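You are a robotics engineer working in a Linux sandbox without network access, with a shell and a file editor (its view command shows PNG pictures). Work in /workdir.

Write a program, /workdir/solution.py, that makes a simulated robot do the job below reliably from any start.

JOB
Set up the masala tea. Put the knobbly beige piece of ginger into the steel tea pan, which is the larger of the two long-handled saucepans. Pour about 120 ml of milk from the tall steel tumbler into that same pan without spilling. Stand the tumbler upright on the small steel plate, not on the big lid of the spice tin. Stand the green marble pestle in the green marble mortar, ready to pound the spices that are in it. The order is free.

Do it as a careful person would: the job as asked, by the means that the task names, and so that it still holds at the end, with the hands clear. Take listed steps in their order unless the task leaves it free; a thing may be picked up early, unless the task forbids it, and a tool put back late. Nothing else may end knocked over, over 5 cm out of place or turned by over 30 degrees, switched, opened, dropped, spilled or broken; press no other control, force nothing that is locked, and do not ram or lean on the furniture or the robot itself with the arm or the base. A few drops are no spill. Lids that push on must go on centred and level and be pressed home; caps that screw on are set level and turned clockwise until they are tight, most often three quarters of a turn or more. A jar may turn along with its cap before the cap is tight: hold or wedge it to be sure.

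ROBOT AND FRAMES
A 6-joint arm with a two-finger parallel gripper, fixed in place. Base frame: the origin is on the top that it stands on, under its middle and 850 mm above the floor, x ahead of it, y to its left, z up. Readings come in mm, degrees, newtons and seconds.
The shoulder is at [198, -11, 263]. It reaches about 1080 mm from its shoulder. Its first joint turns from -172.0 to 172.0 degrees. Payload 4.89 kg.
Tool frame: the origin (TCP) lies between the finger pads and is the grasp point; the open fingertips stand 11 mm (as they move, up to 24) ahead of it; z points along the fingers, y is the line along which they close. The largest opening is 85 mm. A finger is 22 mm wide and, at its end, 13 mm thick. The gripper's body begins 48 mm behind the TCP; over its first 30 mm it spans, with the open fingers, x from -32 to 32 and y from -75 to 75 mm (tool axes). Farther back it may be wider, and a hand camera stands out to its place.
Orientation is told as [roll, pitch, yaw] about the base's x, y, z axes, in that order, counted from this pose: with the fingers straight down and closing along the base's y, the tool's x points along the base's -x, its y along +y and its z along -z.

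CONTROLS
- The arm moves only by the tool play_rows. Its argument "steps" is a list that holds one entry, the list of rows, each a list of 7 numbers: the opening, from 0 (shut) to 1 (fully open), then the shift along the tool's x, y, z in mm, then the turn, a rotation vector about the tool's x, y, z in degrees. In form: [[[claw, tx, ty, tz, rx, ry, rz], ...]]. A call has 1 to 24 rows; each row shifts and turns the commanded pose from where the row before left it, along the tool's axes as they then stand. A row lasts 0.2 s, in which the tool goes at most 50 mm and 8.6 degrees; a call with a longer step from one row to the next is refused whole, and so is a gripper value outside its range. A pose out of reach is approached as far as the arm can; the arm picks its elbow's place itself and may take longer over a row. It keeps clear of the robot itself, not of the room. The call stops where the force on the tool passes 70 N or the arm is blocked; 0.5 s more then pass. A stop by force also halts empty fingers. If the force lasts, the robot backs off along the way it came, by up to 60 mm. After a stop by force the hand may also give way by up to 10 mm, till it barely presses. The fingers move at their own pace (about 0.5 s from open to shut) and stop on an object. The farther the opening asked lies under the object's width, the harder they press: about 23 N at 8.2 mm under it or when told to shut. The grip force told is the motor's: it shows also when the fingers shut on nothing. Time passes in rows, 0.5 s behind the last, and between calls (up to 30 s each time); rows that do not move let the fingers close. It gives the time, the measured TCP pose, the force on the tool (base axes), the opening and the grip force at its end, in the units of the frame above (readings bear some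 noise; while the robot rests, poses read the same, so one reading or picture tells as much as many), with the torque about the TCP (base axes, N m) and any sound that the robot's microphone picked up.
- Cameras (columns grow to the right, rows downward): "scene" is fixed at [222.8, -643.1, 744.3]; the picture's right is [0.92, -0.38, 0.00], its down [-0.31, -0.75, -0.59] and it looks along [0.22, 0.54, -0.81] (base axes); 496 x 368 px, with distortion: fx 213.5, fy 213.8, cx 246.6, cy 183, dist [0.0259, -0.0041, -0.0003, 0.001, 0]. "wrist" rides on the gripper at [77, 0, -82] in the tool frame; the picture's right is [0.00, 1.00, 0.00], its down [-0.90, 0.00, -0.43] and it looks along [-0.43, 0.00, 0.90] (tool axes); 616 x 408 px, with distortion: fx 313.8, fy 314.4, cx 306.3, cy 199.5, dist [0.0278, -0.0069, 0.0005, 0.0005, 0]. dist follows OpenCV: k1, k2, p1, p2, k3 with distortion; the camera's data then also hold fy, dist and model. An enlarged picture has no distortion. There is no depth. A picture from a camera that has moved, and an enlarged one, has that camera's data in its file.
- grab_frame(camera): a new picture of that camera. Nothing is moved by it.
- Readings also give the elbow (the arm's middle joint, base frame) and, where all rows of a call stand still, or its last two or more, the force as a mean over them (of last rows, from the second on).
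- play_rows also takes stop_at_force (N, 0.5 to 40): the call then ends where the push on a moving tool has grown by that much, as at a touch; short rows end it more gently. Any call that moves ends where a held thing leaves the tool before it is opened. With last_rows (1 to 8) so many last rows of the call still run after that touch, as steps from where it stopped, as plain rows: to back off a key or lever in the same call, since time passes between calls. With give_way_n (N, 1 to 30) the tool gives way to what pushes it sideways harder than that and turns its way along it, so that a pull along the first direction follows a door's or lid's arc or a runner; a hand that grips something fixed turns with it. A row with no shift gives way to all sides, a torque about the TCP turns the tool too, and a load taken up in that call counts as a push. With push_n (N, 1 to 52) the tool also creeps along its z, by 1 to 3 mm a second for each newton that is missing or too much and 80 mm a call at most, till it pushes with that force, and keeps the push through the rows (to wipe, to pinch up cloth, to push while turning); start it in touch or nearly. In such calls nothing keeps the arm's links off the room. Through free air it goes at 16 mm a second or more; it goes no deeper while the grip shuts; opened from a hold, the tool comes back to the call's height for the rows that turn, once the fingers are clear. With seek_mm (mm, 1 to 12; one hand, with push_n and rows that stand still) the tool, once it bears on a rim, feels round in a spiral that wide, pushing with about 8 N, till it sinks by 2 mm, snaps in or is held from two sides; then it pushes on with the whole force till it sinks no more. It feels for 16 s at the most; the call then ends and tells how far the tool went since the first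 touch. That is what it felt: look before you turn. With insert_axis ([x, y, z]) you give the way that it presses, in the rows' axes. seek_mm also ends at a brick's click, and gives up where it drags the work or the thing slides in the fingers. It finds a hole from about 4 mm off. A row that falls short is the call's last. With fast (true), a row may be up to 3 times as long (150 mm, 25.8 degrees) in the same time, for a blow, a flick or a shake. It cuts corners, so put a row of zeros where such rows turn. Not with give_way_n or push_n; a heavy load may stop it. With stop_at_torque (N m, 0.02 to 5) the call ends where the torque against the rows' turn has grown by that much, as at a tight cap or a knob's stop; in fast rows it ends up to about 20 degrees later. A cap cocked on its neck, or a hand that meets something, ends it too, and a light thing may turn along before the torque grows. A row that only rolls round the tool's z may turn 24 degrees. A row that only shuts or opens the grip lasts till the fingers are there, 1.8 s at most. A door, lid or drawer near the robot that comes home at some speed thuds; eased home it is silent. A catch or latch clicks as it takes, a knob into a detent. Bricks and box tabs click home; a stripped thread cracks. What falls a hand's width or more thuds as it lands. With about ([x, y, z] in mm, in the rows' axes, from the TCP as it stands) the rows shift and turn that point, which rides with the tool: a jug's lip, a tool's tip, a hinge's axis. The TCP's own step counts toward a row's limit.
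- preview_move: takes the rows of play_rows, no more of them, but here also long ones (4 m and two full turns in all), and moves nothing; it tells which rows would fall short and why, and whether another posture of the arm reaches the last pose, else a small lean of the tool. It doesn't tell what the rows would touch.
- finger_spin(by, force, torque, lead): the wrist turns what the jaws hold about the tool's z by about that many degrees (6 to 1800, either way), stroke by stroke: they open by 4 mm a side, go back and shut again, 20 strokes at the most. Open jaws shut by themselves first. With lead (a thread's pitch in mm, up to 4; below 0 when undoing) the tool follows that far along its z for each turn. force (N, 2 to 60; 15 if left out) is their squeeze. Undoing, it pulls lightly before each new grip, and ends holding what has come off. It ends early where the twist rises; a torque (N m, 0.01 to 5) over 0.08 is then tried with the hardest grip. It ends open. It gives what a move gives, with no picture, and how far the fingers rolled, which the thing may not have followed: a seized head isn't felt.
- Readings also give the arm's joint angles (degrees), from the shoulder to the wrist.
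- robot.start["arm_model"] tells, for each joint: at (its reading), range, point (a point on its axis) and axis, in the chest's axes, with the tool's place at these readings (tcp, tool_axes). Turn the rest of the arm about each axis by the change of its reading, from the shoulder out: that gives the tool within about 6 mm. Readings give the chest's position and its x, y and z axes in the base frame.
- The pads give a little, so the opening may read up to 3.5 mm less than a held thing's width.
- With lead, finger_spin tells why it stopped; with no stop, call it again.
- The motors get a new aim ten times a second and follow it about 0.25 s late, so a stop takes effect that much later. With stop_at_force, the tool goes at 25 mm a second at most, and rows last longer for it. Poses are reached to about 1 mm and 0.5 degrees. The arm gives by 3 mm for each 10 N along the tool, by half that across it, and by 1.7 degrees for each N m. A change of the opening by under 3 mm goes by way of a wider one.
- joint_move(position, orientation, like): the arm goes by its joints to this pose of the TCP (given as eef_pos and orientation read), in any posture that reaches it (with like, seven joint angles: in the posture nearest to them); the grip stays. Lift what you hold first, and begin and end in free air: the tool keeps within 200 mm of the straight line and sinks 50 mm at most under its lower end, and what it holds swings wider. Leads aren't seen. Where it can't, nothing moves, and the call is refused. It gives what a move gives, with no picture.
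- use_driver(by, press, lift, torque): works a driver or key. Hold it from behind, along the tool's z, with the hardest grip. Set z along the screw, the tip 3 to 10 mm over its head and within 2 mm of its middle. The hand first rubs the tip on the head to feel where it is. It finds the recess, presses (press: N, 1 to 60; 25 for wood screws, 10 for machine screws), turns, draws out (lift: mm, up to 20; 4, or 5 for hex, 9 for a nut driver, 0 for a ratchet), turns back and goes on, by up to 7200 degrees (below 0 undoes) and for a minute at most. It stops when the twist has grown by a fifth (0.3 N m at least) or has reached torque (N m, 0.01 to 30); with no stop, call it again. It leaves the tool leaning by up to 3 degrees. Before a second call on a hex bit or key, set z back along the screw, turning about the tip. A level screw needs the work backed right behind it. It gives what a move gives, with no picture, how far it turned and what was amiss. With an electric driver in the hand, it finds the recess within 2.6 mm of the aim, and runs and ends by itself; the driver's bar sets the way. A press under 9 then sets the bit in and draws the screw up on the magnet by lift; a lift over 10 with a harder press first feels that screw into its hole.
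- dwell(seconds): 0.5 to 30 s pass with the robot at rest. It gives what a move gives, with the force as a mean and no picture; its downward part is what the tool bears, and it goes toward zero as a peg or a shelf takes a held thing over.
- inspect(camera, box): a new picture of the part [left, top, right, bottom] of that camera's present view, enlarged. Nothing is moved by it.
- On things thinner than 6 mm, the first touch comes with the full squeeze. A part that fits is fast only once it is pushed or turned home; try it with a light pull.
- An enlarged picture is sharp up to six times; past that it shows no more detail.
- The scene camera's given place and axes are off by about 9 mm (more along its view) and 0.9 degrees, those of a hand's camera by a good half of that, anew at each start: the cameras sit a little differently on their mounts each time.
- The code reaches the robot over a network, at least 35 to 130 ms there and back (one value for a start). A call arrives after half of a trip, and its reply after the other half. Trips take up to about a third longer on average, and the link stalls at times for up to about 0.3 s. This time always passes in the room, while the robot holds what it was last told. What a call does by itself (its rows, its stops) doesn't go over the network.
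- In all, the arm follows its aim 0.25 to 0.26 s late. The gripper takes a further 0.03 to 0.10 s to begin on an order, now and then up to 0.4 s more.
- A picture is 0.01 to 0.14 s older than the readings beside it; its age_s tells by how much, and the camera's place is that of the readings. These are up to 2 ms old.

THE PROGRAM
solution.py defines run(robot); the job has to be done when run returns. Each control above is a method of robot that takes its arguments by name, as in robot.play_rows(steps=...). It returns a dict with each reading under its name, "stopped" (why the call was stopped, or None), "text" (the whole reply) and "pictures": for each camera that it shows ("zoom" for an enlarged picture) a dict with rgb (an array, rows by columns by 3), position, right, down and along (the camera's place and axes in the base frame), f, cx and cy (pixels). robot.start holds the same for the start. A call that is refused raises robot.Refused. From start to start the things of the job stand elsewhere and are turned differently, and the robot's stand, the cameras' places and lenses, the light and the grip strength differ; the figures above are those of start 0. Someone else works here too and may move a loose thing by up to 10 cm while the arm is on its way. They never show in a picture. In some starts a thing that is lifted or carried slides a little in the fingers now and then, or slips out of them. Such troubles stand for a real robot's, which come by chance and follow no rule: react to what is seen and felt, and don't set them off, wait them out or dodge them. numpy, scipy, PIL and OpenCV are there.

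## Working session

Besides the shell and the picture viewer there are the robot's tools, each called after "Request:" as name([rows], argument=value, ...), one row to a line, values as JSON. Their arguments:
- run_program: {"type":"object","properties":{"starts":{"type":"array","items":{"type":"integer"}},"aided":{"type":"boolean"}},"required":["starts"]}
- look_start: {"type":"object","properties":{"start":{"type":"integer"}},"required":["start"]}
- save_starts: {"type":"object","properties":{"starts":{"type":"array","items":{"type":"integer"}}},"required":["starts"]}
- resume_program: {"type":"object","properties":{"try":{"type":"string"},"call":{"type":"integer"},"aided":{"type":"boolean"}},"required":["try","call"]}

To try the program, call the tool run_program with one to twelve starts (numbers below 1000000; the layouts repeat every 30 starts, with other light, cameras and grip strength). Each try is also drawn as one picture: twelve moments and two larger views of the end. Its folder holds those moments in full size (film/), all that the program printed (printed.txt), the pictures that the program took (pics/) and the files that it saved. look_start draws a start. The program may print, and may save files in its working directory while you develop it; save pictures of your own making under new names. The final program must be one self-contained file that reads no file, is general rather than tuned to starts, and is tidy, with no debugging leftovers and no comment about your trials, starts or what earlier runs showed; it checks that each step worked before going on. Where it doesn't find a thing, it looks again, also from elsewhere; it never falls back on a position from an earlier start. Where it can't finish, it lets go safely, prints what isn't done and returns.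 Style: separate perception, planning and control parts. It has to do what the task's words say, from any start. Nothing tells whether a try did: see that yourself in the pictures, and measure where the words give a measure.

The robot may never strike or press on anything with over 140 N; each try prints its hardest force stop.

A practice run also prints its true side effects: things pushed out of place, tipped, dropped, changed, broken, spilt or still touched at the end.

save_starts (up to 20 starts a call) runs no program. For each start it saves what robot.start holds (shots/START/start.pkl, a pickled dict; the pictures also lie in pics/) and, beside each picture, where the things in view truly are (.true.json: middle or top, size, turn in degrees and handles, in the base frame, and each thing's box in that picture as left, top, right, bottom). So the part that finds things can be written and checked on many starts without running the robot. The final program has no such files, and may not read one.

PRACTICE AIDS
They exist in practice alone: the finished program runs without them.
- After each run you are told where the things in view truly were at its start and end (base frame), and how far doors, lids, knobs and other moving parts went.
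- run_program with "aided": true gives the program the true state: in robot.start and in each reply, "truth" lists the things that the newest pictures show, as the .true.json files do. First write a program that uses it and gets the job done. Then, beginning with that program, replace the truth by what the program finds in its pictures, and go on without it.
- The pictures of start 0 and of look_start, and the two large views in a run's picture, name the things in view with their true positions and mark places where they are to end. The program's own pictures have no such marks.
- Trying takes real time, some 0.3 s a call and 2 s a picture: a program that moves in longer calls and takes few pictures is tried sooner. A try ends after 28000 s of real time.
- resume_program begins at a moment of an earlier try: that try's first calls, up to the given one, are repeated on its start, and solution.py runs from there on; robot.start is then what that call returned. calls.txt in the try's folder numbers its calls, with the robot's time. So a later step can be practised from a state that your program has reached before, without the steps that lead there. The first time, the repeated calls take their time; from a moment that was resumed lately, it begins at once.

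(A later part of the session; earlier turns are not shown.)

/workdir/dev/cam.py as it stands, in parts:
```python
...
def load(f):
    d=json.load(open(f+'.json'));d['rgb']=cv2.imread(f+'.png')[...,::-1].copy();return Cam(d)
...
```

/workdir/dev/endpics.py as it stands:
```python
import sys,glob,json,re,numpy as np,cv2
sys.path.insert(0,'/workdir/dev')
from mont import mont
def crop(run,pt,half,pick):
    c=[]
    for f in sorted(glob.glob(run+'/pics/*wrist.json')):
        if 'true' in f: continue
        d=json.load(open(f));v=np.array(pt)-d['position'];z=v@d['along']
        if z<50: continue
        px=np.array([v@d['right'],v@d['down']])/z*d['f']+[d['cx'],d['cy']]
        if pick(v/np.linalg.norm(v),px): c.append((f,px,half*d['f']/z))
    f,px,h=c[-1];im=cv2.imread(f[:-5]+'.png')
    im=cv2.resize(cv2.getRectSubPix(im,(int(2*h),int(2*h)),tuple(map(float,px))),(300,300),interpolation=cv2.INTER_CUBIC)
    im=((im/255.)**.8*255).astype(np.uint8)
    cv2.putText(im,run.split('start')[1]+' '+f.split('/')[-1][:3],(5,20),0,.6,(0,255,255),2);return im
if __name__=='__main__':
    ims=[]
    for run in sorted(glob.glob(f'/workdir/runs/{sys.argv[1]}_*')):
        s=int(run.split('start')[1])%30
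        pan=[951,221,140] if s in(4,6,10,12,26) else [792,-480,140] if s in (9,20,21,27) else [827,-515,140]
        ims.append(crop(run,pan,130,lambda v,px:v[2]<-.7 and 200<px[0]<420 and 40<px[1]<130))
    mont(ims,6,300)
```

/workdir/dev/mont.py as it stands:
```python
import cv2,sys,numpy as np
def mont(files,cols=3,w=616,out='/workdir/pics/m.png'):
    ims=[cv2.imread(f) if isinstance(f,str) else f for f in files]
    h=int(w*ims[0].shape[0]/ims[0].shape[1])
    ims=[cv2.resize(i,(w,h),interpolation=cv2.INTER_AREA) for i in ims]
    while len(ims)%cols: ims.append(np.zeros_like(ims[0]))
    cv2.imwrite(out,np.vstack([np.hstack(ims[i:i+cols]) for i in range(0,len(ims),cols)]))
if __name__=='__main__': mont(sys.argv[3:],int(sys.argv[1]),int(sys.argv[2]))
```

View /workdir/pics/m_pan.png

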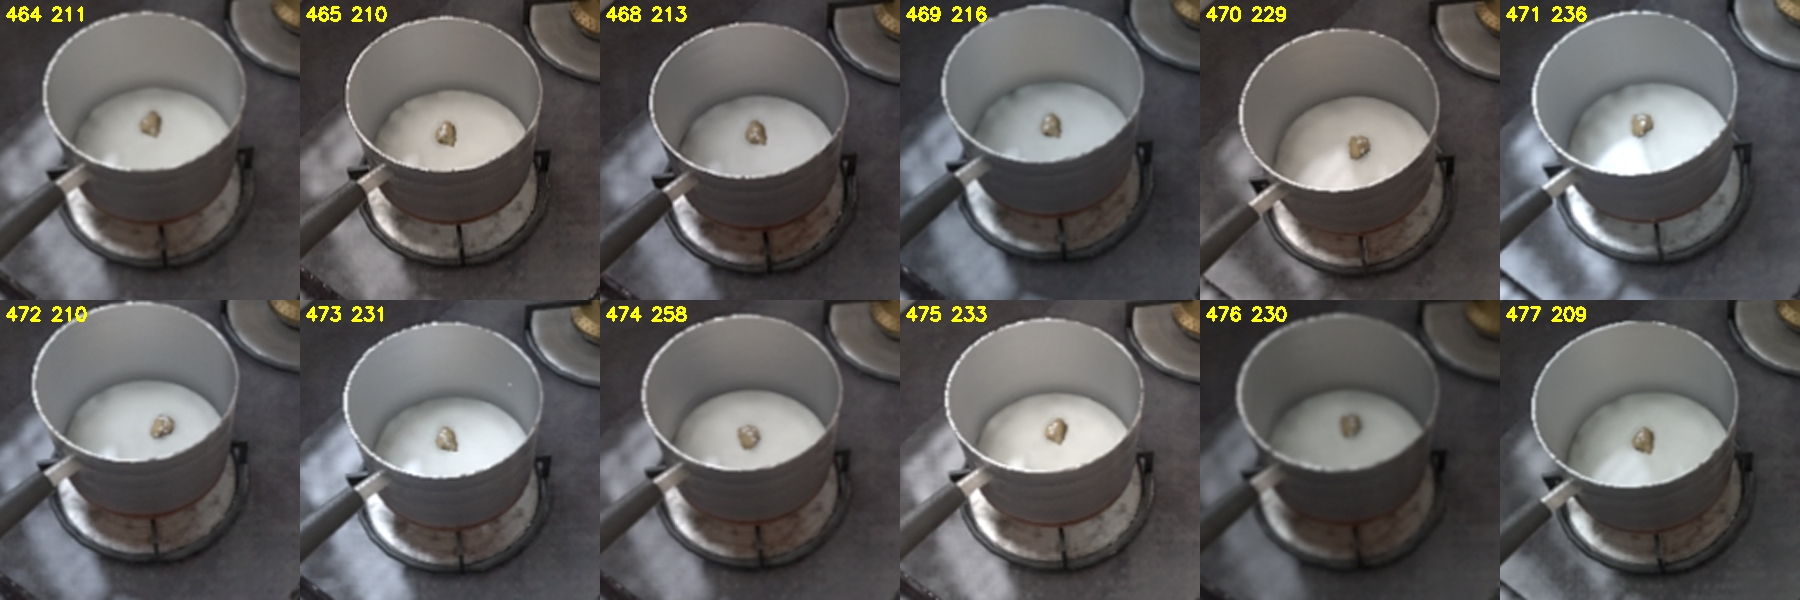

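View /workdir/pics/m.png

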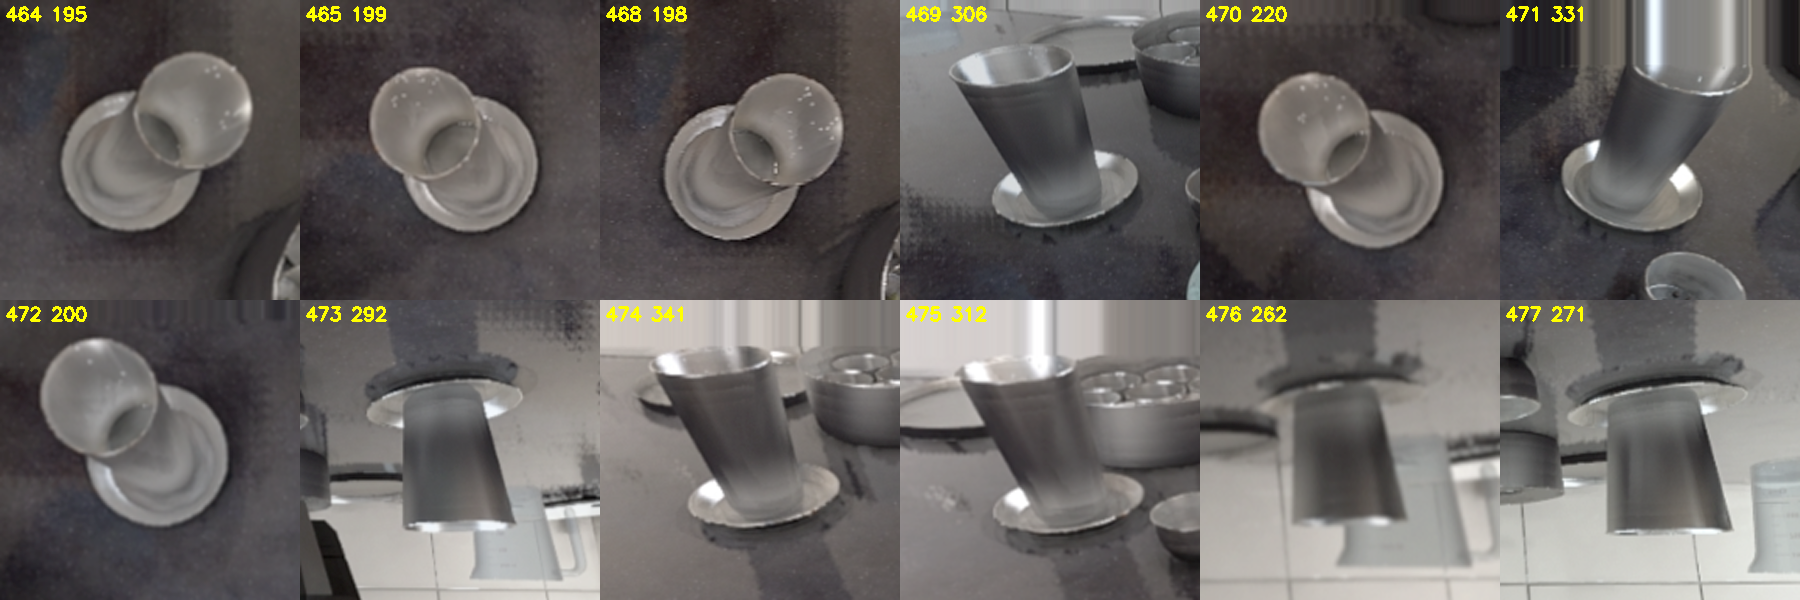

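Request:
run_program(starts=[70018,70019,131010,250021,388022,412023,530014,644015,777006,850027,910028,999009])

```text
start 70018: the program ran to its end; ended at 742 s after 282 calls; force stops 0; side effects: none; picture: runs/042_start70018/film.png
truly, at the start (base frame, mm): ginger piece middle [496.0, -644.0, 7.0], turned 112.0 degrees; steel tea pan middle [772.0, -461.0, 176.0], turned 135.0 degrees; tall steel tumbler middle [303.0, -387.0, 53.0], turned 158.0 degrees; small steel plate middle [351.0, -170.0, 7.0], turned 53.0 degrees; marble pestle middle [564.0, -438.0, 15.0], turned 59.0 degrees; marble mortar middle [399.0, -546.0, 27.0], turned -11.0 degrees
truly, at the end (base frame, mm): tall steel tumbler middle [349.0, -170.0, 57.0], turned 171.0 degrees; small steel plate middle [351.0, -170.0, 7.0], turned 53.0 degrees; marble pestle middle [409.0, -543.0, 68.0], turned -60.0 degrees; marble mortar middle [399.0, -546.0, 27.0], turned -11.0 degrees; clove middle [427.0, -536.0, 27.0], turned 148.0 degrees; clove middle [410.0, -564.0, 21.0], turned 58.0 degrees; cardamom pod middle [404.0, -520.0, 23.0], turned -44.0 degrees; clove middle [378.0, -555.0, 21.0], turned 119.0 degrees; rice grain middle [548.0, -393.0, 1.0], turned 171.0 degrees; small steel cup middle [481.0, -276.0, 15.0], turned -45.0 degrees; peppercorn middle [483.0, -279.0, 6.0], turned -45.0 degrees; peppercorn middle [490.0, -279.0, 6.0], turned -143.0 degrees; peppercorn middle [477.0, -278.0, 6.0], turned 29.0 degrees; peppercorn middle [473.0, -277.0, 6.0], turned 64.0 degrees; peppercorn middle [482.0, -270.0, 6.0], turned -16.0 degrees; peppercorn middle [494.0, -271.0, 6.0], turned -88.0 degrees
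truly, parts that move: left burner knob turns from 0 (shut) to 165 (open) degrees: 0 at the start, 0 to 0 on the way, 0 at the end; right burner knob turns from 0 (shut) to 165 (open) degrees: 0 at the start, 0 to 0 on the way, 0 at the end; left pantry cupboard door turns from 0 (shut) to 108 (open) degrees: 0 at the start, 0 to 0 on the way, 0 at the end; right crockery cupboard door turns from 0 (shut) to 108 (open) degrees: 0 at the start, 0 to 0 on the way, 0 at the end
By weight, 118 ml of milk were poured.

start 70019: the program ran to its end; ended at 748 s after 265 calls; force stops 0; side effects: none; picture: runs/042_start70019/film.png
truly, at the start (base frame, mm): ginger piece middle [413.0, -433.0, 7.0], turned -154.0 degrees; steel tea pan middle [772.0, -461.0, 176.0], turned 135.0 degrees; tall steel tumbler middle [238.0, -271.0, 53.0], turned 163.0 degrees; small steel plate middle [396.0, -109.0, 7.0], turned -14.0 degrees; marble pestle middle [502.0, -501.0, 15.0], turned -71.0 degrees; marble mortar middle [392.0, -541.0, 27.0], turned 129.0 degrees
truly, at the end (base frame, mm): steel tea pan middle [772.0, -461.0, 176.0], turned 135.0 degrees; tall steel tumbler middle [394.0, -111.0, 57.0], turned 147.0 degrees; marble pestle middle [391.0, -540.0, 68.0], turned -56.0 degrees; marble mortar middle [392.0, -541.0, 27.0], turned 129.0 degrees; clove middle [412.0, -523.0, 24.0], turned -156.0 degrees; clove middle [413.0, -543.0, 21.0], turned -42.0 degrees; clove middle [413.0, -553.0, 21.0], turned -140.0 degrees; cardamom pod middle [404.0, -559.0, 22.0], turned -20.0 degrees; cardamom pod middle [389.0, -560.0, 21.0], turned 71.0 degrees; small steel cup middle [481.0, -276.0, 15.0], turned -45.0 degrees; left pan support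 middle [830.0, -514.0, 103.0], turned -47.0 degrees; gas stove middle [922.0, -626.0, 56.0], turned -47.0 degrees
truly, parts that move: left burner knob turns from 0 (shut) to 165 (open) degrees: 0 at the start, 0 to 0 on the way, 0 at the end; right burner knob turns from 0 (shut) to 165 (open) degrees: 0 at the start, 0 to 0 on the way, 0 at the end
By weight, 117 ml of milk were poured.

start 131010: the program ran to its end; ended at 703 s after 271 calls; force stops 0; side effects: none; picture: runs/042_start131010/film.png
truly, at the start (base frame, mm): ginger piece middle [545.0, -735.0, 7.0], turned 23.0 degrees; steel tea pan middle [772.0, -461.0, 176.0], turned 135.0 degrees; tall steel tumbler middle [355.0, -353.0, 53.0], turned -27.0 degrees; small steel plate middle [325.0, -155.0, 7.0], turned -30.0 degrees; marble pestle middle [459.0, -600.0, 15.0], turned -24.0 degrees; marble mortar middle [403.0, -486.0, 27.0], turned -44.0 degrees
truly, at the end (base frame, mm): ginger piece middle [851.0, -511.0, 134.0], turned 153.0 degrees; steel tea pan middle [772.0, -461.0, 176.0], turned 135.0 degrees; tall steel tumbler middle [322.0, -161.0, 57.0], turned 2.0 degrees; small steel plate middle [325.0, -155.0, 7.0], turned -30.0 degrees; marble pestle middle [405.0, -491.0, 68.0], turned 154.0 degrees; marble mortar middle [403.0, -486.0, 27.0], turned -44.0 degrees; clove middle [384.0, -499.0, 22.0], turned 32.0 degrees; clove middle [386.0, -490.0, 20.0], turned 146.0 degrees; clove middle [382.0, -482.0, 21.0], turned 40.0 degrees; clove middle [391.0, -478.0, 20.0], turned 109.0 degrees; cardamom pod middle [392.0, -470.0, 21.0], turned 156.0 degrees; left burner knob middle [692.0, -628.0, 56.0], turned to 0.0 degrees (shut 0.0, open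 165.0); small steel cup middle [481.0, -276.0, 15.0], turned -45.0 degrees
truly, parts that move: left burner knob turns from 0 (shut) to 165 (open) degrees: 0 at the start, 0 to 0 on the way, 0 at the end; right burner knob turns from 0 (shut) to 165 (open) degrees: 0 at the start, 0 to 0 on the way, 0 at the end; left pantry cupboard door turns from 0 (shut) to 108 (open) degrees: 0 at the start, 0 to 0 on the way, 0 at the end
By weight, 127 ml of milk were poured.

start 250021: the program ran to its end; ended at 760 s after 315 calls; force stops 0; side effects: none; picture: runs/042_start250021/film.png
truly, at the start (base frame, mm): ginger piece middle [616.0, -776.0, 7.0], turned -55.0 degrees; steel tea pan middle [772.0, -461.0, 176.0], turned 135.0 degrees; tall steel tumbler middle [374.0, -341.0, 53.0], turned -118.0 degrees; small steel plate middle [417.0, -154.0, 7.0], turned -178.0 degrees; marble pestle middle [364.0, -536.0, 15.0], turned 163.0 degrees; marble mortar middle [475.0, -442.0, 27.0], turned -31.0 degrees
truly, at the end (base frame, mm): steel tea pan middle [772.0, -461.0, 176.0], turned 135.0 degrees; tall steel tumbler middle [418.0, -154.0, 57.0], turned -101.0 degrees; small steel plate middle [417.0, -154.0, 7.0], turned -178.0 degrees; marble pestle middle [476.0, -444.0, 68.0], turned 167.0 degrees; marble mortar middle [475.0, -442.0, 27.0], turned -31.0 degrees; clove middle [464.0, -465.0, 23.0], turned 39.0 degrees; clove middle [451.0, -452.0, 22.0], turned 124.0 degrees; clove middle [449.0, -444.0, 23.0], turned 142.0 degrees; clove middle [453.0, -440.0, 21.0], turned 152.0 degrees; cardamom pod middle [461.0, -428.0, 21.0], turned 176.0 degrees; small steel cup middle [481.0, -276.0, 15.0], turned -45.0 degrees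; left pan support middle [830.0, -514.0, 103.0], turned -47.0 degrees
truly, parts that move: left burner knob turns from 0 (shut) to 165 (open) degrees: 0 at the start, 0 to 0 on the way, 0 at the end; right burner knob turns from 0 (shut) to 165 (open) degrees: 0 at the start, 0 to 0 on the way, 0 at the end; left pantry cupboard door turns from 0 (shut) to 108 (open) degrees: 0 at the start, 0 to 0 on the way, 0 at the end; right crockery cupboard door turns from 0 (shut) to 108 (open) degrees: 0 at the start, 0 to 0 on the way, 0 at the end
By weight, 124 ml of milk were poured.

start 388022: the program ran to its end; ended at 724 s after 279 calls; force stops 0; side effects: none; picture: runs/042_start388022/film.png
truly, at the start (base frame, mm): ginger piece middle [492.0, -609.0, 7.0], turned -59.0 degrees; steel tea pan middle [772.0, -461.0, 176.0], turned 135.0 degrees; tall steel tumbler middle [207.0, -289.0, 53.0], turned -143.0 degrees; small steel plate middle [443.0, -141.0, 7.0], turned -139.0 degrees; marble pestle middle [513.0, -456.0, 15.0], turned -125.0 degrees; marble mortar middle [438.0, -382.0, 27.0], turned 141.0 degrees; black pepper cup middle [587.0, -21.0, 23.0], turned -45.0 degrees; coriander cup middle [634.0, 26.0, 23.0], turned -45.0 degrees; cinnamon cup middle [570.0, 43.0, 23.0], turned -45.0 degrees; round spice tin middle [587.0, -21.0, 29.0], turned -45.0 degrees; fennel cup middle [651.0, -38.0, 23.0], turned -45.0 degrees; cumin cup middle [523.0, -4.0, 23.0], turned -45.0 degrees; cloves cup middle [604.0, -85.0, 23.0], turned -45.0 degrees; cardamom cup middle [540.0, -68.0, 23.0], turned -45.0 degrees
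truly, at the end (base frame, mm): steel tea pan middle [772.0, -461.0, 176.0], turned 135.0 degrees; tall steel tumbler middle [442.0, -143.0, 57.0], turned 169.0 degrees; small steel plate middle [443.0, -141.0, 7.0], turned -139.0 degrees; marble pestle middle [448.0, -379.0, 68.0], turned 164.0 degrees; marble mortar middle [438.0, -382.0, 27.0], turned 141.0 degrees; clove middle [457.0, -396.0, 22.0], turned -80.0 degrees; clove middle [462.0, -388.0, 22.0], turned -104.0 degrees; cardamom pod middle [447.0, -398.0, 20.0], turned -15.0 degrees; cardamom pod middle [427.0, -396.0, 20.0], turned 90.0 degrees; rice grain middle [548.0, -393.0, 1.0], turned 171.0 degrees; clove middle [412.0, -381.0, 22.0], turned -90.0 degrees; small steel cup middle [481.0, -276.0, 15.0], turned -45.0 degrees; peppercorn middle [473.0, -277.0, 6.0], turned 64.0 degrees; peppercorn middle [482.0, -270.0, 6.0], turned -16.0 degrees; peppercorn middle [485.0, -263.0, 6.0], turned -41.0 degrees; peppercorn middle [475.0, -264.0, 6.0], turned 113.0 degrees
truly, parts that move: left burner knob turns from 0 (shut) to 165 (open) degrees: 0 at the start, 0 to 0 on the way, 0 at the end; right burner knob turns from 0 (shut) to 165 (open) degrees: 0 at the start, 0 to 0 on the way, 0 at the end; left pantry cupboard door turns from 0 (shut) to 108 (open) degrees: 0 at the start, 0 to 0 on the way, 0 at the end
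By weight, 121 ml of milk were poured.

start 412023: the program ran to its end; ended at 740 s after 298 calls; force stops 0; side effects: none; picture: runs/042_start412023/film.png
truly, at the start (base frame, mm): ginger piece middle [638.0, -692.0, 7.0], turned 7.0 degrees; steel tea pan middle [772.0, -461.0, 176.0], turned 135.0 degrees; tall steel tumbler middle [323.0, -256.0, 53.0], turned 129.0 degrees; small steel plate middle [295.0, -90.0, 7.0], turned 60.0 degrees; marble pestle middle [562.0, -513.0, 15.0], turned -89.0 degrees; marble mortar middle [497.0, -493.0, 27.0], turned -45.0 degrees; cardamom cup middle [540.0, -68.0, 23.0], turned -45.0 degrees; cardamom pod middle [529.0, -78.0, 11.0], turned -44.0 degrees; cardamom pod middle [537.0, -72.0, 11.0], turned 130.0 degrees; cardamom pod middle [542.0, -65.0, 11.0], turned -41.0 degrees; cloves cup middle [604.0, -85.0, 23.0], turned -45.0 degrees; cardamom pod middle [551.0, -58.0, 11.0], turned 133.0 degrees; cumin cup middle [523.0, -4.0, 23.0], turned -45.0 degrees; black pepper cup middle [587.0, -21.0, 23.0], turned -45.0 degrees
truly, at the end (base frame, mm): steel tea pan middle [772.0, -461.0, 176.0], turned 135.0 degrees; tall steel tumbler middle [293.0, -94.0, 57.0], turned 159.0 degrees; marble pestle middle [496.0, -498.0, 68.0], turned -25.0 degrees; marble mortar middle [497.0, -493.0, 27.0], turned -45.0 degrees; clove middle [481.0, -484.0, 20.0], turned 106.0 degrees; clove middle [487.0, -481.0, 20.0], turned 121.0 degrees; cardamom pod middle [492.0, -475.0, 20.0], turned 154.0 degrees; clove middle [514.0, -508.0, 21.0], turned 17.0 degrees; left burner knob middle [692.0, -628.0, 56.0], turned to 0.0 degrees (shut 0.0, open 165.0); small steel cup middle [481.0,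 -276.0, 15.0], turned -45.0 degrees; peppercorn middle [482.0, -270.0, 6.0], turned -16.0 degrees; peppercorn middle [475.0, -264.0, 6.0], turned 113.0 degrees; peppercorn middle [485.0, -263.0, 6.0], turned -41.0 degrees; left pan support middle [830.0, -514.0, 103.0], turned -47.0 degrees
truly, parts that move: left burner knob turns from 0 (shut) to 165 (open) degrees: 0 at the start, 0 to 0 on the way, 0 at the end; right burner knob turns from 0 (shut) to 165 (open) degrees: 0 at the start, 0 to 0 on the way, 0 at the end; left pantry cupboard door turns from 0 (shut) to 108 (open) degrees: 0 at the start, 0 to 0 on the way, 0 at the end
By weight, 126 ml of milk were poured.

start 530014: the program ran to its end; ended at 646 s after 257 calls; force stops 0; side effects: none; picture: runs/042_start530014/film.png
truly, at the start (base frame, mm): ginger piece middle [598.0, -48.0, 7.0], turned 108.0 degrees; steel tea pan middle [872.0, 220.0, 176.0], turned 180.0 degrees; tall steel tumbler middle [366.0, 12.0, 53.0], turned -38.0 degrees; small steel plate middle [260.0, 202.0, 7.0], turned 100.0 degrees; marble pestle middle [760.0, 35.0, 15.0], turned -44.0 degrees; marble mortar middle [725.0, -111.0, 27.0], turned -83.0 degrees
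truly, at the end (base frame, mm): steel tea pan middle [872.0, 220.0, 176.0], turned -180.0 degrees; tall steel tumbler middle [264.0, 197.0, 57.0], turned -1.0 degrees; small steel plate middle [260.0, 202.0, 7.0], turned 100.0 degrees; marble pestle middle [722.0, -115.0, 68.0], turned -97.0 degrees; marble mortar middle [725.0, -111.0, 27.0], turned -83.0 degrees; clove middle [702.0, -121.0, 22.0], turned -30.0 degrees; clove middle [734.0, -131.0, 21.0], turned 66.0 degrees; left burner knob middle [933.0, 45.0, 56.0], turned to 0.0 degrees (shut 0.0, open 165.0); small steel cup middle [535.0, 145.0, 15.0], turned 0.0 degrees
truly, parts that move: left burner knob turns from 0 (shut) to 165 (open) degrees: 0 at the start, 0 to 0 on the way, 0 at the end; right burner knob turns from 0 (shut) to 165 (open) degrees: 0 at the start, 0 to 0 on the way, 0 at the end; right crockery cupboard door turns from 0 (shut) to 108 (open) degrees: 0 at the start, 0 to 0 on the way, 0 at the end
By weight, 123 ml of milk were poured.

start 644015: the program ran to its end; ended at 776 s after 310 calls; force stops 0; side effects: none; picture: runs/042_start644015/film.png
truly, at the start (base frame, mm): ginger piece middle [680.0, -769.0, 7.0], turned 54.0 degrees; steel tea pan middle [772.0, -461.0, 176.0], turned 135.0 degrees; tall steel tumbler middle [180.0, -290.0, 53.0], turned -136.0 degrees; small steel plate middle [409.0, -185.0, 7.0], turned 135.0 degrees; marble pestle middle [441.0, -576.0, 15.0], turned 154.0 degrees; marble mortar middle [516.0, -458.0, 27.0], turned 40.0 degrees
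truly, at the end (base frame, mm): steel tea pan middle [772.0, -461.0, 176.0], turned 135.0 degrees; tall steel tumbler middle [407.0, -191.0, 57.0], turned 160.0 degrees; small steel plate middle [409.0, -185.0, 7.0], turned 135.0 degrees; marble pestle middle [522.0, -461.0, 68.0], turned 73.0 degrees; marble mortar middle [516.0, -458.0, 27.0], turned 40.0 degrees; clove middle [525.0, -435.0, 22.0], turned -159.0 degrees; small steel cup middle [481.0, -276.0, 15.0], turned -45.0 degrees; left burner knob middle [692.0, -628.0, 56.0], turned to 0.0 degrees (shut 0.0, open 165.0); left pan support middle [830.0, -514.0, 103.0], turned -47.0 degrees
truly, parts that move: left burner knob turns from 0 (shut) to 165 (open) degrees: 0 at the start, 0 to 0 on the way, 0 at the end; right burner knob turns from 0 (shut) to 165 (open) degrees: 0 at the start, 0 to 0 on the way, 0 at the end; left pantry cupboard door turns from 0 (shut) to 108 (open) degrees: 0 at the start, 0 to 0 on the way, 0 at the end
By weight, 118 ml of milk were poured.

start 777006: the program ran to its end; ended at 722 s after 280 calls; force stops 0; side effects: none; picture: runs/042_start777006/film.png
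truly, at the start (base frame, mm): ginger piece middle [663.0, 61.0, 7.0], turned 22.0 degrees; steel tea pan middle [872.0, 220.0, 176.0], turned 180.0 degrees; tall steel tumbler middle [350.0, -55.0, 53.0], turned 116.0 degrees; small steel plate middle [360.0, 122.0, 7.0], turned 138.0 degrees; marble pestle middle [760.0, 35.0, 15.0], turned -44.0 degrees; marble mortar middle [688.0, -99.0, 27.0], turned -59.0 degrees
truly, at the end (base frame, mm): steel tea pan middle [872.0, 220.0, 176.0], turned -180.0 degrees; tall steel tumbler middle [361.0, 118.0, 57.0], turned 105.0 degrees; small steel plate middle [360.0, 122.0, 7.0], turned 138.0 degrees; marble pestle middle [680.0, -103.0, 68.0], turned 139.0 degrees; marble mortar middle [688.0, -99.0, 27.0], turned -59.0 degrees; cardamom pod middle [687.0, -83.0, 20.0], turned -130.0 degrees; cardamom pod middle [677.0, -81.0, 22.0], turned 136.0 degrees; clove middle [669.0, -82.0, 22.0], turned 84.0 degrees; clove middle [664.0, -91.0, 22.0], turned 57.0 degrees; left burner knob middle [933.0, 45.0, 56.0], turned to 0.0 degrees (shut 0.0, open 165.0); small steel cup middle [535.0, 145.0, 15.0], turned 0.0 degrees; left pan support middle [951.0, 223.0, 103.0], turned -2.0 degrees; gas stove middle [1094.0, 209.0, 56.0], turned -2.0 degrees
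truly, parts that move: left burner knob turns from 0 (shut) to 165 (open) degrees: 0 at the start, 0 to 0 on the way, 0 at the end; right burner knob turns from 0 (shut) to 165 (open) degrees: 0 at the start, 0 to 0 on the way, 0 at the end
By weight, 123 ml of milk were poured.

start 850027: the program ran to its end; ended at 867 s after 303 calls; force stops 0; side effects: none; picture: runs/042_start850027/film.png
truly, at the start (base frame, mm): ginger piece middle [463.0, -644.0, 7.0], turned 80.0 degrees; steel tea pan middle [772.0, -461.0, 176.0], turned 135.0 degrees; tall steel tumbler middle [366.0, -345.0, 53.0], turned -179.0 degrees; small steel plate middle [306.0, -118.0, 7.0], turned 178.0 degrees; marble pestle middle [562.0, -513.0, 15.0], turned -89.0 degrees; marble mortar middle [497.0, -493.0, 27.0], turned -45.0 degrees
truly, at the end (base frame, mm): steel tea pan middle [772.0, -461.0, 176.0], turned 135.0 degrees; tall steel tumbler middle [304.0, -121.0, 57.0], turned -135.0 degrees; small steel plate middle [306.0, -118.0, 7.0], turned 178.0 degrees; marble pestle middle [504.0, -497.0, 68.0], turned -17.0 degrees; marble mortar middle [497.0, -493.0, 27.0], turned -45.0 degrees; small steel cup middle [481.0, -276.0, 15.0], turned -45.0 degrees; left burner knob middle [692.0, -628.0, 56.0], turned to 0.0 degrees (shut 0.0, open 165.0)
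truly, parts that move: left burner knob turns from 0 (shut) to 165 (open) degrees: 0 at the start, 0 to 0 on the way, 0 at the end; right burner knob turns from 0 (shut) to 165 (open) degrees: 0 at the start, 0 to 0 on the way, 0 at the end; left pantry cupboard door turns from 0 (shut) to 108 (open) degrees: 0 at the start, 0 to 0 on the way, 0 at the end
By weight, 121 ml of milk were poured.

start 910028: the program ran to its end; ended at 1182 s after 384 calls; force stops 0; side effects: none; picture: runs/042_start910028/film.png
truly, at the start (base frame, mm): ginger piece middle [476.0, -651.0, 7.0], turned -71.0 degrees; steel tea pan middle [772.0, -461.0, 176.0], turned 135.0 degrees; tall steel tumbler middle [357.0, -363.0, 53.0], turned 58.0 degrees; small steel plate middle [405.0, -118.0, 7.0], turned 138.0 degrees; marble pestle middle [562.0, -513.0, 15.0], turned -89.0 degrees; marble mortar middle [497.0, -493.0, 27.0], turned -45.0 degrees
truly, at the end (base frame, mm): steel tea pan middle [772.0, -461.0, 176.0], turned 135.0 degrees; tall steel tumbler middle [402.0, -119.0, 57.0], turned 75.0 degrees; small steel plate middle [405.0, -118.0, 7.0], turned 138.0 degrees; marble pestle middle [497.0, -503.0, 68.0], turned -40.0 degrees; marble mortar middle [497.0, -493.0, 27.0], turned -45.0 degrees; cardamom pod middle [504.0, -485.0, 20.0], turned -82.0 degrees; small steel cup middle [481.0, -276.0, 15.0], turned -45.0 degrees; left burner knob middle [692.0, -628.0, 56.0], turned to 0.0 degrees (shut 0.0, open 165.0)
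truly, parts that move: left burner knob turns from 0 (shut) to 165 (open) degrees: 0 at the start, 0 to 0 on the way, 0 at the end; right burner knob turns from 0 (shut) to 165 (open) degrees: 0 at the start, 0 to 0 on the way, 0 at the end; left pantry cupboard door turns from 0 (shut) to 108 (open) degrees: 0 at the start, 0 to 0 on the way, 0 at the end; right crockery cupboard door turns from 0 (shut) to 108 (open) degrees: 0 at the start, 0 to 0 on the way, 0 at the end
By weight, 120 ml of milk were poured.

start 999009: the program ran to its end; ended at 689 s after 263 calls; force stops 0; side effects: none; picture: runs/042_start999009/film.png
truly, at the start (base frame, mm): ginger piece middle [469.0, -398.0, 7.0], turned 176.0 degrees; steel tea pan middle [737.0, -425.0, 176.0], turned 135.0 degrees; tall steel tumbler middle [262.0, -318.0, 53.0], turned -160.0 degrees; small steel plate middle [343.0, -104.0, 7.0], turned 62.0 degrees; marble pestle middle [463.0, -574.0, 15.0], turned -70.0 degrees; marble mortar middle [380.0, -447.0, 27.0], turned -45.0 degrees
truly, at the end (base frame, mm): steel tea pan middle [737.0, -425.0, 176.0], turned 135.0 degrees; tall steel tumbler middle [340.0, -108.0, 57.0], turned -153.0 degrees; small steel plate middle [343.0, -104.0, 7.0], turned 62.0 degrees; marble pestle middle [378.0, -452.0, 68.0], turned 173.0 degrees; marble mortar middle [380.0, -447.0, 27.0], turned -45.0 degrees; clove middle [360.0, -468.0, 25.0], turned 34.0 degrees; clove middle [400.0, -456.0, 21.0], turned 125.0 degrees; clove middle [357.0, -444.0, 21.0], turned 77.0 degrees; left burner knob middle [657.0, -593.0, 56.0], turned to 0.0 degrees (shut 0.0, open 165.0); small steel cup middle [446.0, -240.0, 15.0], turned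 -45.0 degrees; left pan support middle [795.0, -479.0, 103.0], turned -47.0 degrees
truly, parts that move: left burner knob turns from 0 (shut) to 165 (open) degrees: 0 at the start, 0 to 0 on the way, 0 at the end; right burner knob turns from 0 (shut) to 165 (open) degrees: 0 at the start, 0 to 0 on the way, 0 at the end
By weight, 122 ml of milk were poured.
```

```bash
cd /workdir; python3 dev/endpics.py 042; cp pics/m.png pics/m_pan.png; python3 - <<'E'
import glob,json,re,numpy as np
for run in sorted(glob.glob('/workdir/runs/04[12]_*')):
    P=[(f.split('/')[-1][:3],json.load(open(f))) for f in sorted(glob.glob(run+'/pics/*wrist.json'))]
    a=np.array(P[3][1]['position'])
    surveys=[n for n,d in P[3:] if np.linalg.norm(np.array(d['position'])-a)<45 and d['along'][2]<-.99]
    t=[(float(l.split()[1]),l.split()[3]) for l in open(run+'/calls.txt') if re.match(r'\d+ [\d.]+ s',l)]
    w=sum(1 for (a_,_),(b,n) in zip(t,t[1:]) if n=='dwell' and b-a_>29)//2
    print(run.split('/')[-1],'pics',len(P)-1,'surveys',surveys,'weighings',w)
E
md5sum solution.py runs/041_start464/solution.py runs/042_start999009/solution.py
```

```text
041_start464 pics 43 surveys ['015', '088', '191'] weighings 4
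041_start465 pics 41 surveys ['014', '088', '190'] weighings 4
041_start468 pics 42 surveys ['016', '090', '193'] weighings 5
041_start469 pics 42 surveys ['015', '092', '196'] weighings 4
041_start470 pics 41 surveys ['014', '093', '209'] weighings 4
041_start471 pics 43 surveys ['014', '113', '217'] weighings 5
041_start472 pics 39 surveys ['014', '095', '192'] weighings 4
041_start473 pics 43 surveys ['014', '097', '212'] weighings 4
041_start474 pics 45 surveys ['015', '119', '238'] weighings 5
041_start475 pics 43 surveys ['014', '112', '213'] weighings 4
041_start476 pics 41 surveys ['014', '092', '212'] weighings 4
041_start477 pics 41 surveys ['014', '089', '190'] weighings 4
042_start131010 pics 41 surveys ['014', '094', '198'] weighings 4
042_start250021 pics 45 surveys ['015', '135', '243'] weighings 4
042_start388022 pics 41 surveys ['017', '096', '200'] weighings 4
042_start412023 pics 47 surveys ['014', '091', '201'] weighings 4
042_start530014 pics 42 surveys ['015', '093', '207'] weighings 4
042_start644015 pics 50 surveys ['014', '113', '221'] weighings 4
042_start70018 pics 42 surveys ['014', '099', '203'] weighings 4
042_start70019 pics 41 surveys ['014', '092', '196'] weighings 5
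042_start777006 pics 44 surveys ['014', '094', '206'] weighings 4
042_start850027 pics 45 surveys ['014', '095', '228'] weighings 6
042_start910028 pics 59 surveys ['014', '087', '183', '272'] weighings 9
042_start999009 pics 41 surveys ['017', '101', '215'] weighings 4
29e5bd10f943494a7e0bf3865d3740d9  solution.py
29e5bd10f943494a7e0bf3865d3740d9  runs/041_start464/solution.py
29e5bd10f943494a7e0bf3865d3740d9  runs/042_start999009/solution.py
```

View /workdir/pics/m_pan.png

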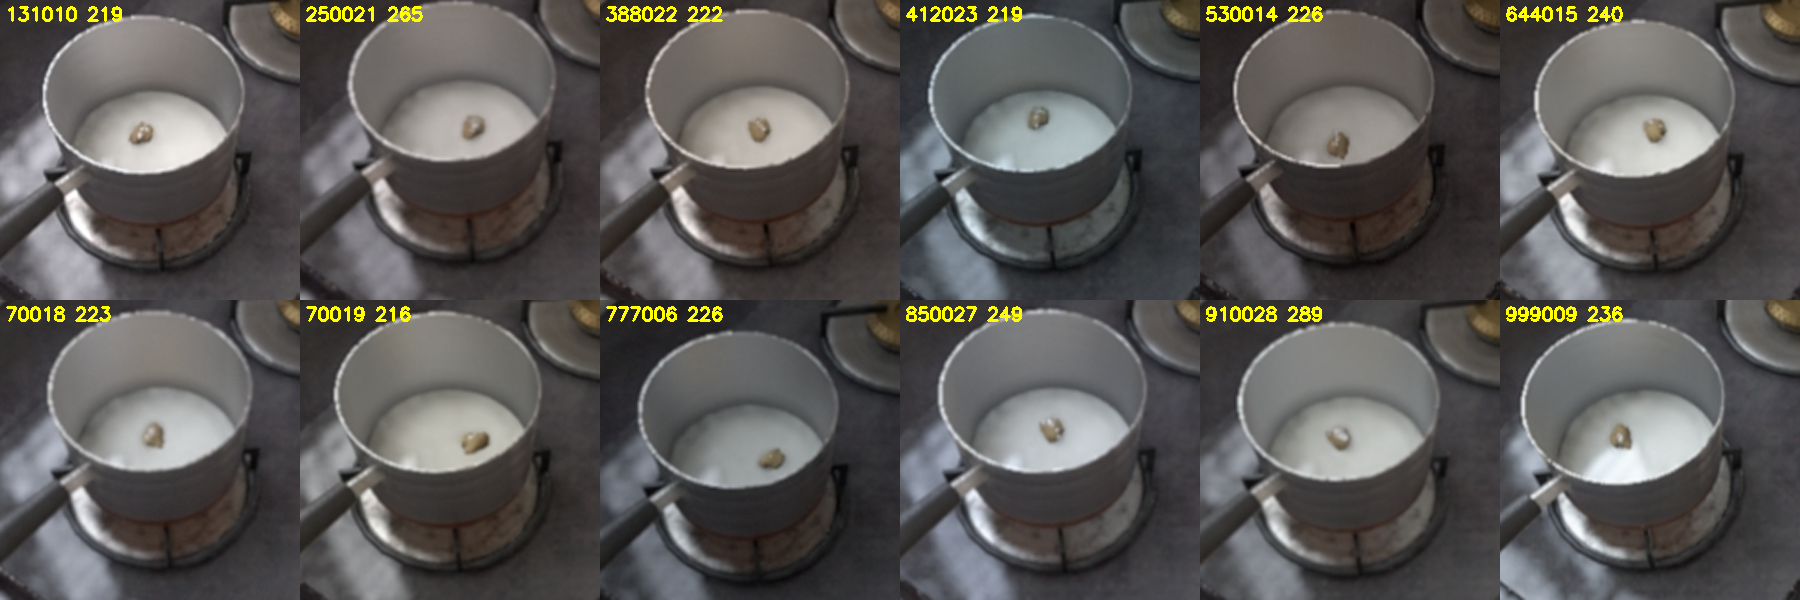

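View /workdir/runs/042_start910028/film.png

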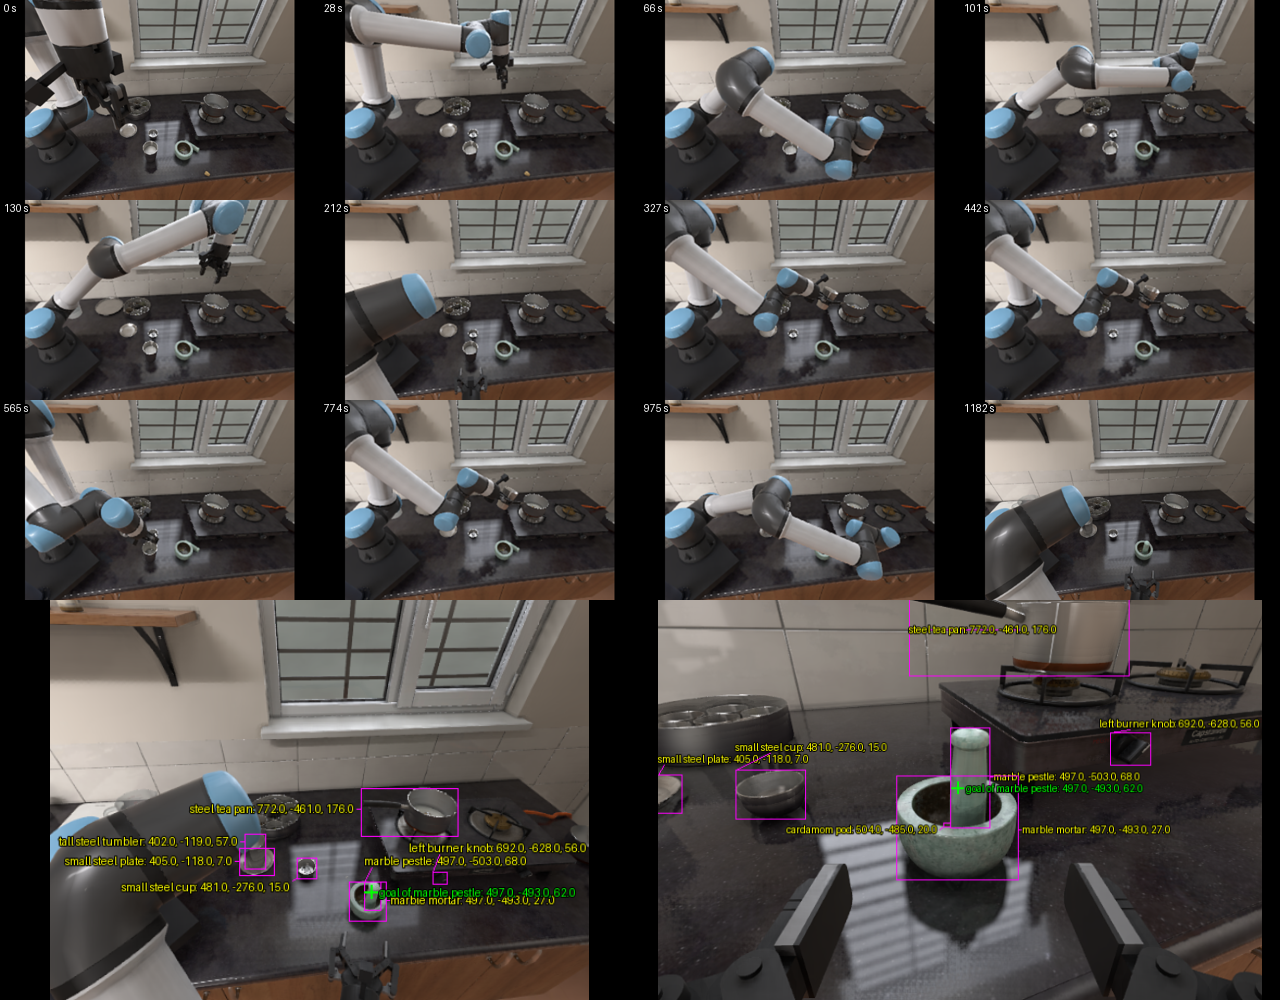

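```bash
cd /workdir; ls runs/042_start910028/pics | grep png | tr '\n' ' ' | sed 's/_wrist.png//g'; python3 - <<'E'
import sys,glob,cv2;sys.path.insert(0,'/workdir/dev')
from mont import mont
F=[f for f in sorted(glob.glob('/workdir/runs/042_start910028/pics/*wrist.png')) if 118<int(f.split('/')[-1][:3])<183]
ims=[]
for f in F[-6:]:
    im=cv2.imread(f);cv2.putText(im,f.split('/')[-1][:3],(5,20),0,.7,(0,255,255),2);ims.append(im)
mont(ims,3,616)
E
```

```text
000_scene.png 000 004 009 014 018 023 028 034 039 044 050 064 077 082 087 091 096 101 107 113 121 132 144 148 167 172 183 187 191 195 200 205 212 222 233 237 250 254 264 268 272 276 280 284 289 294 298 302 308 314 327 331 342 346 369 373 395 399 425 429 
```

View /workdir/pics/m.png

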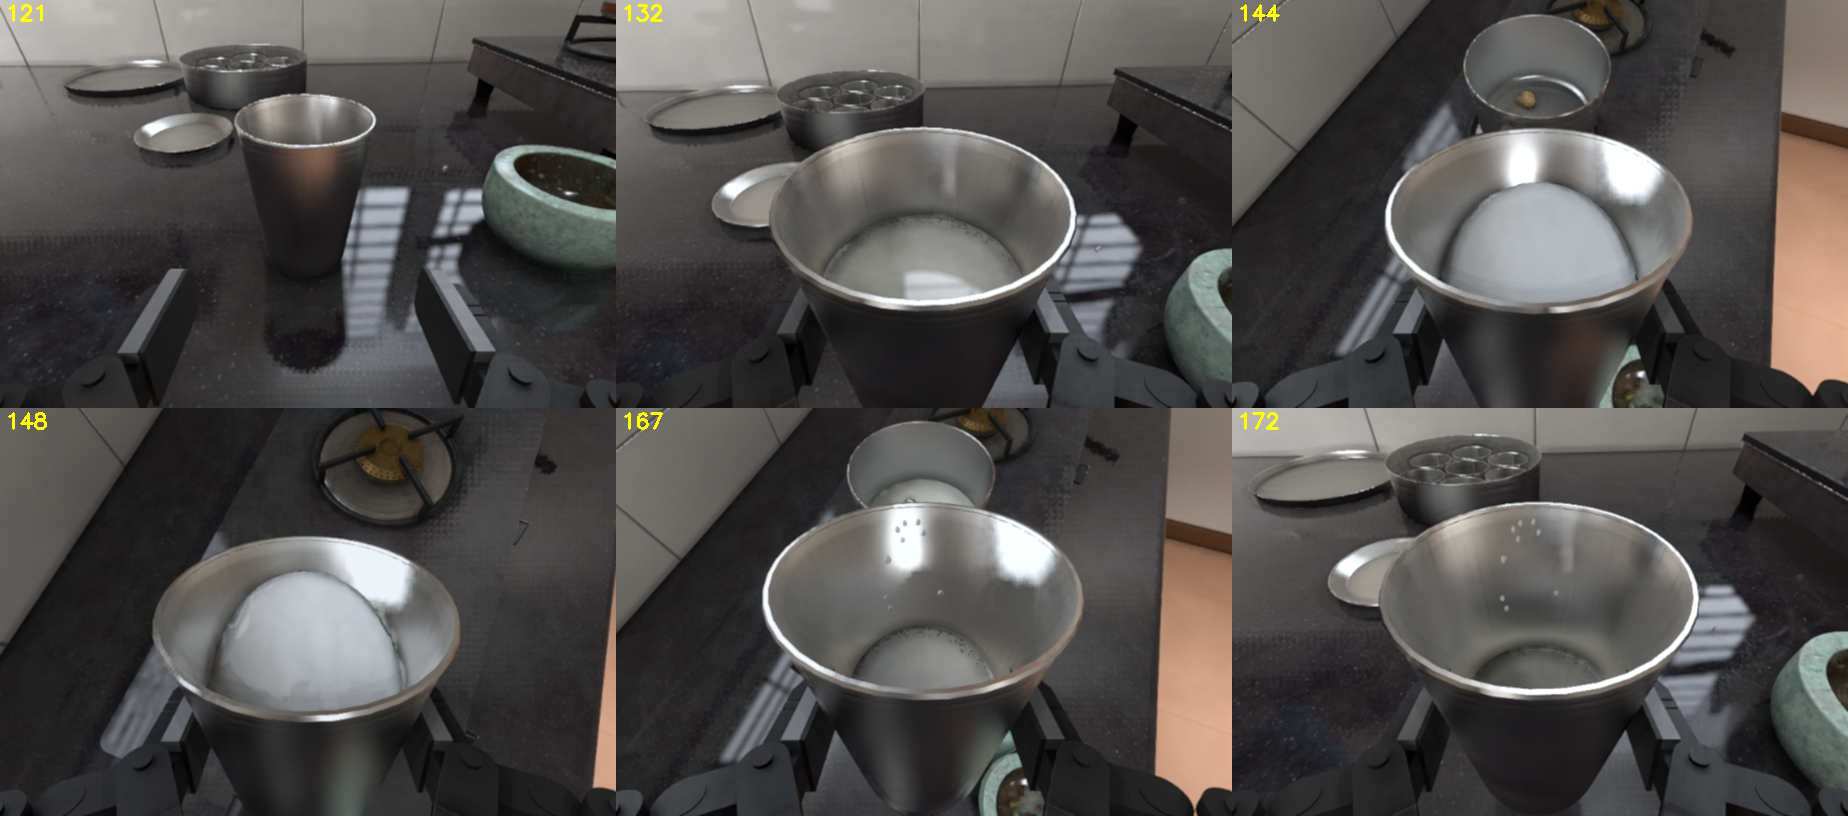

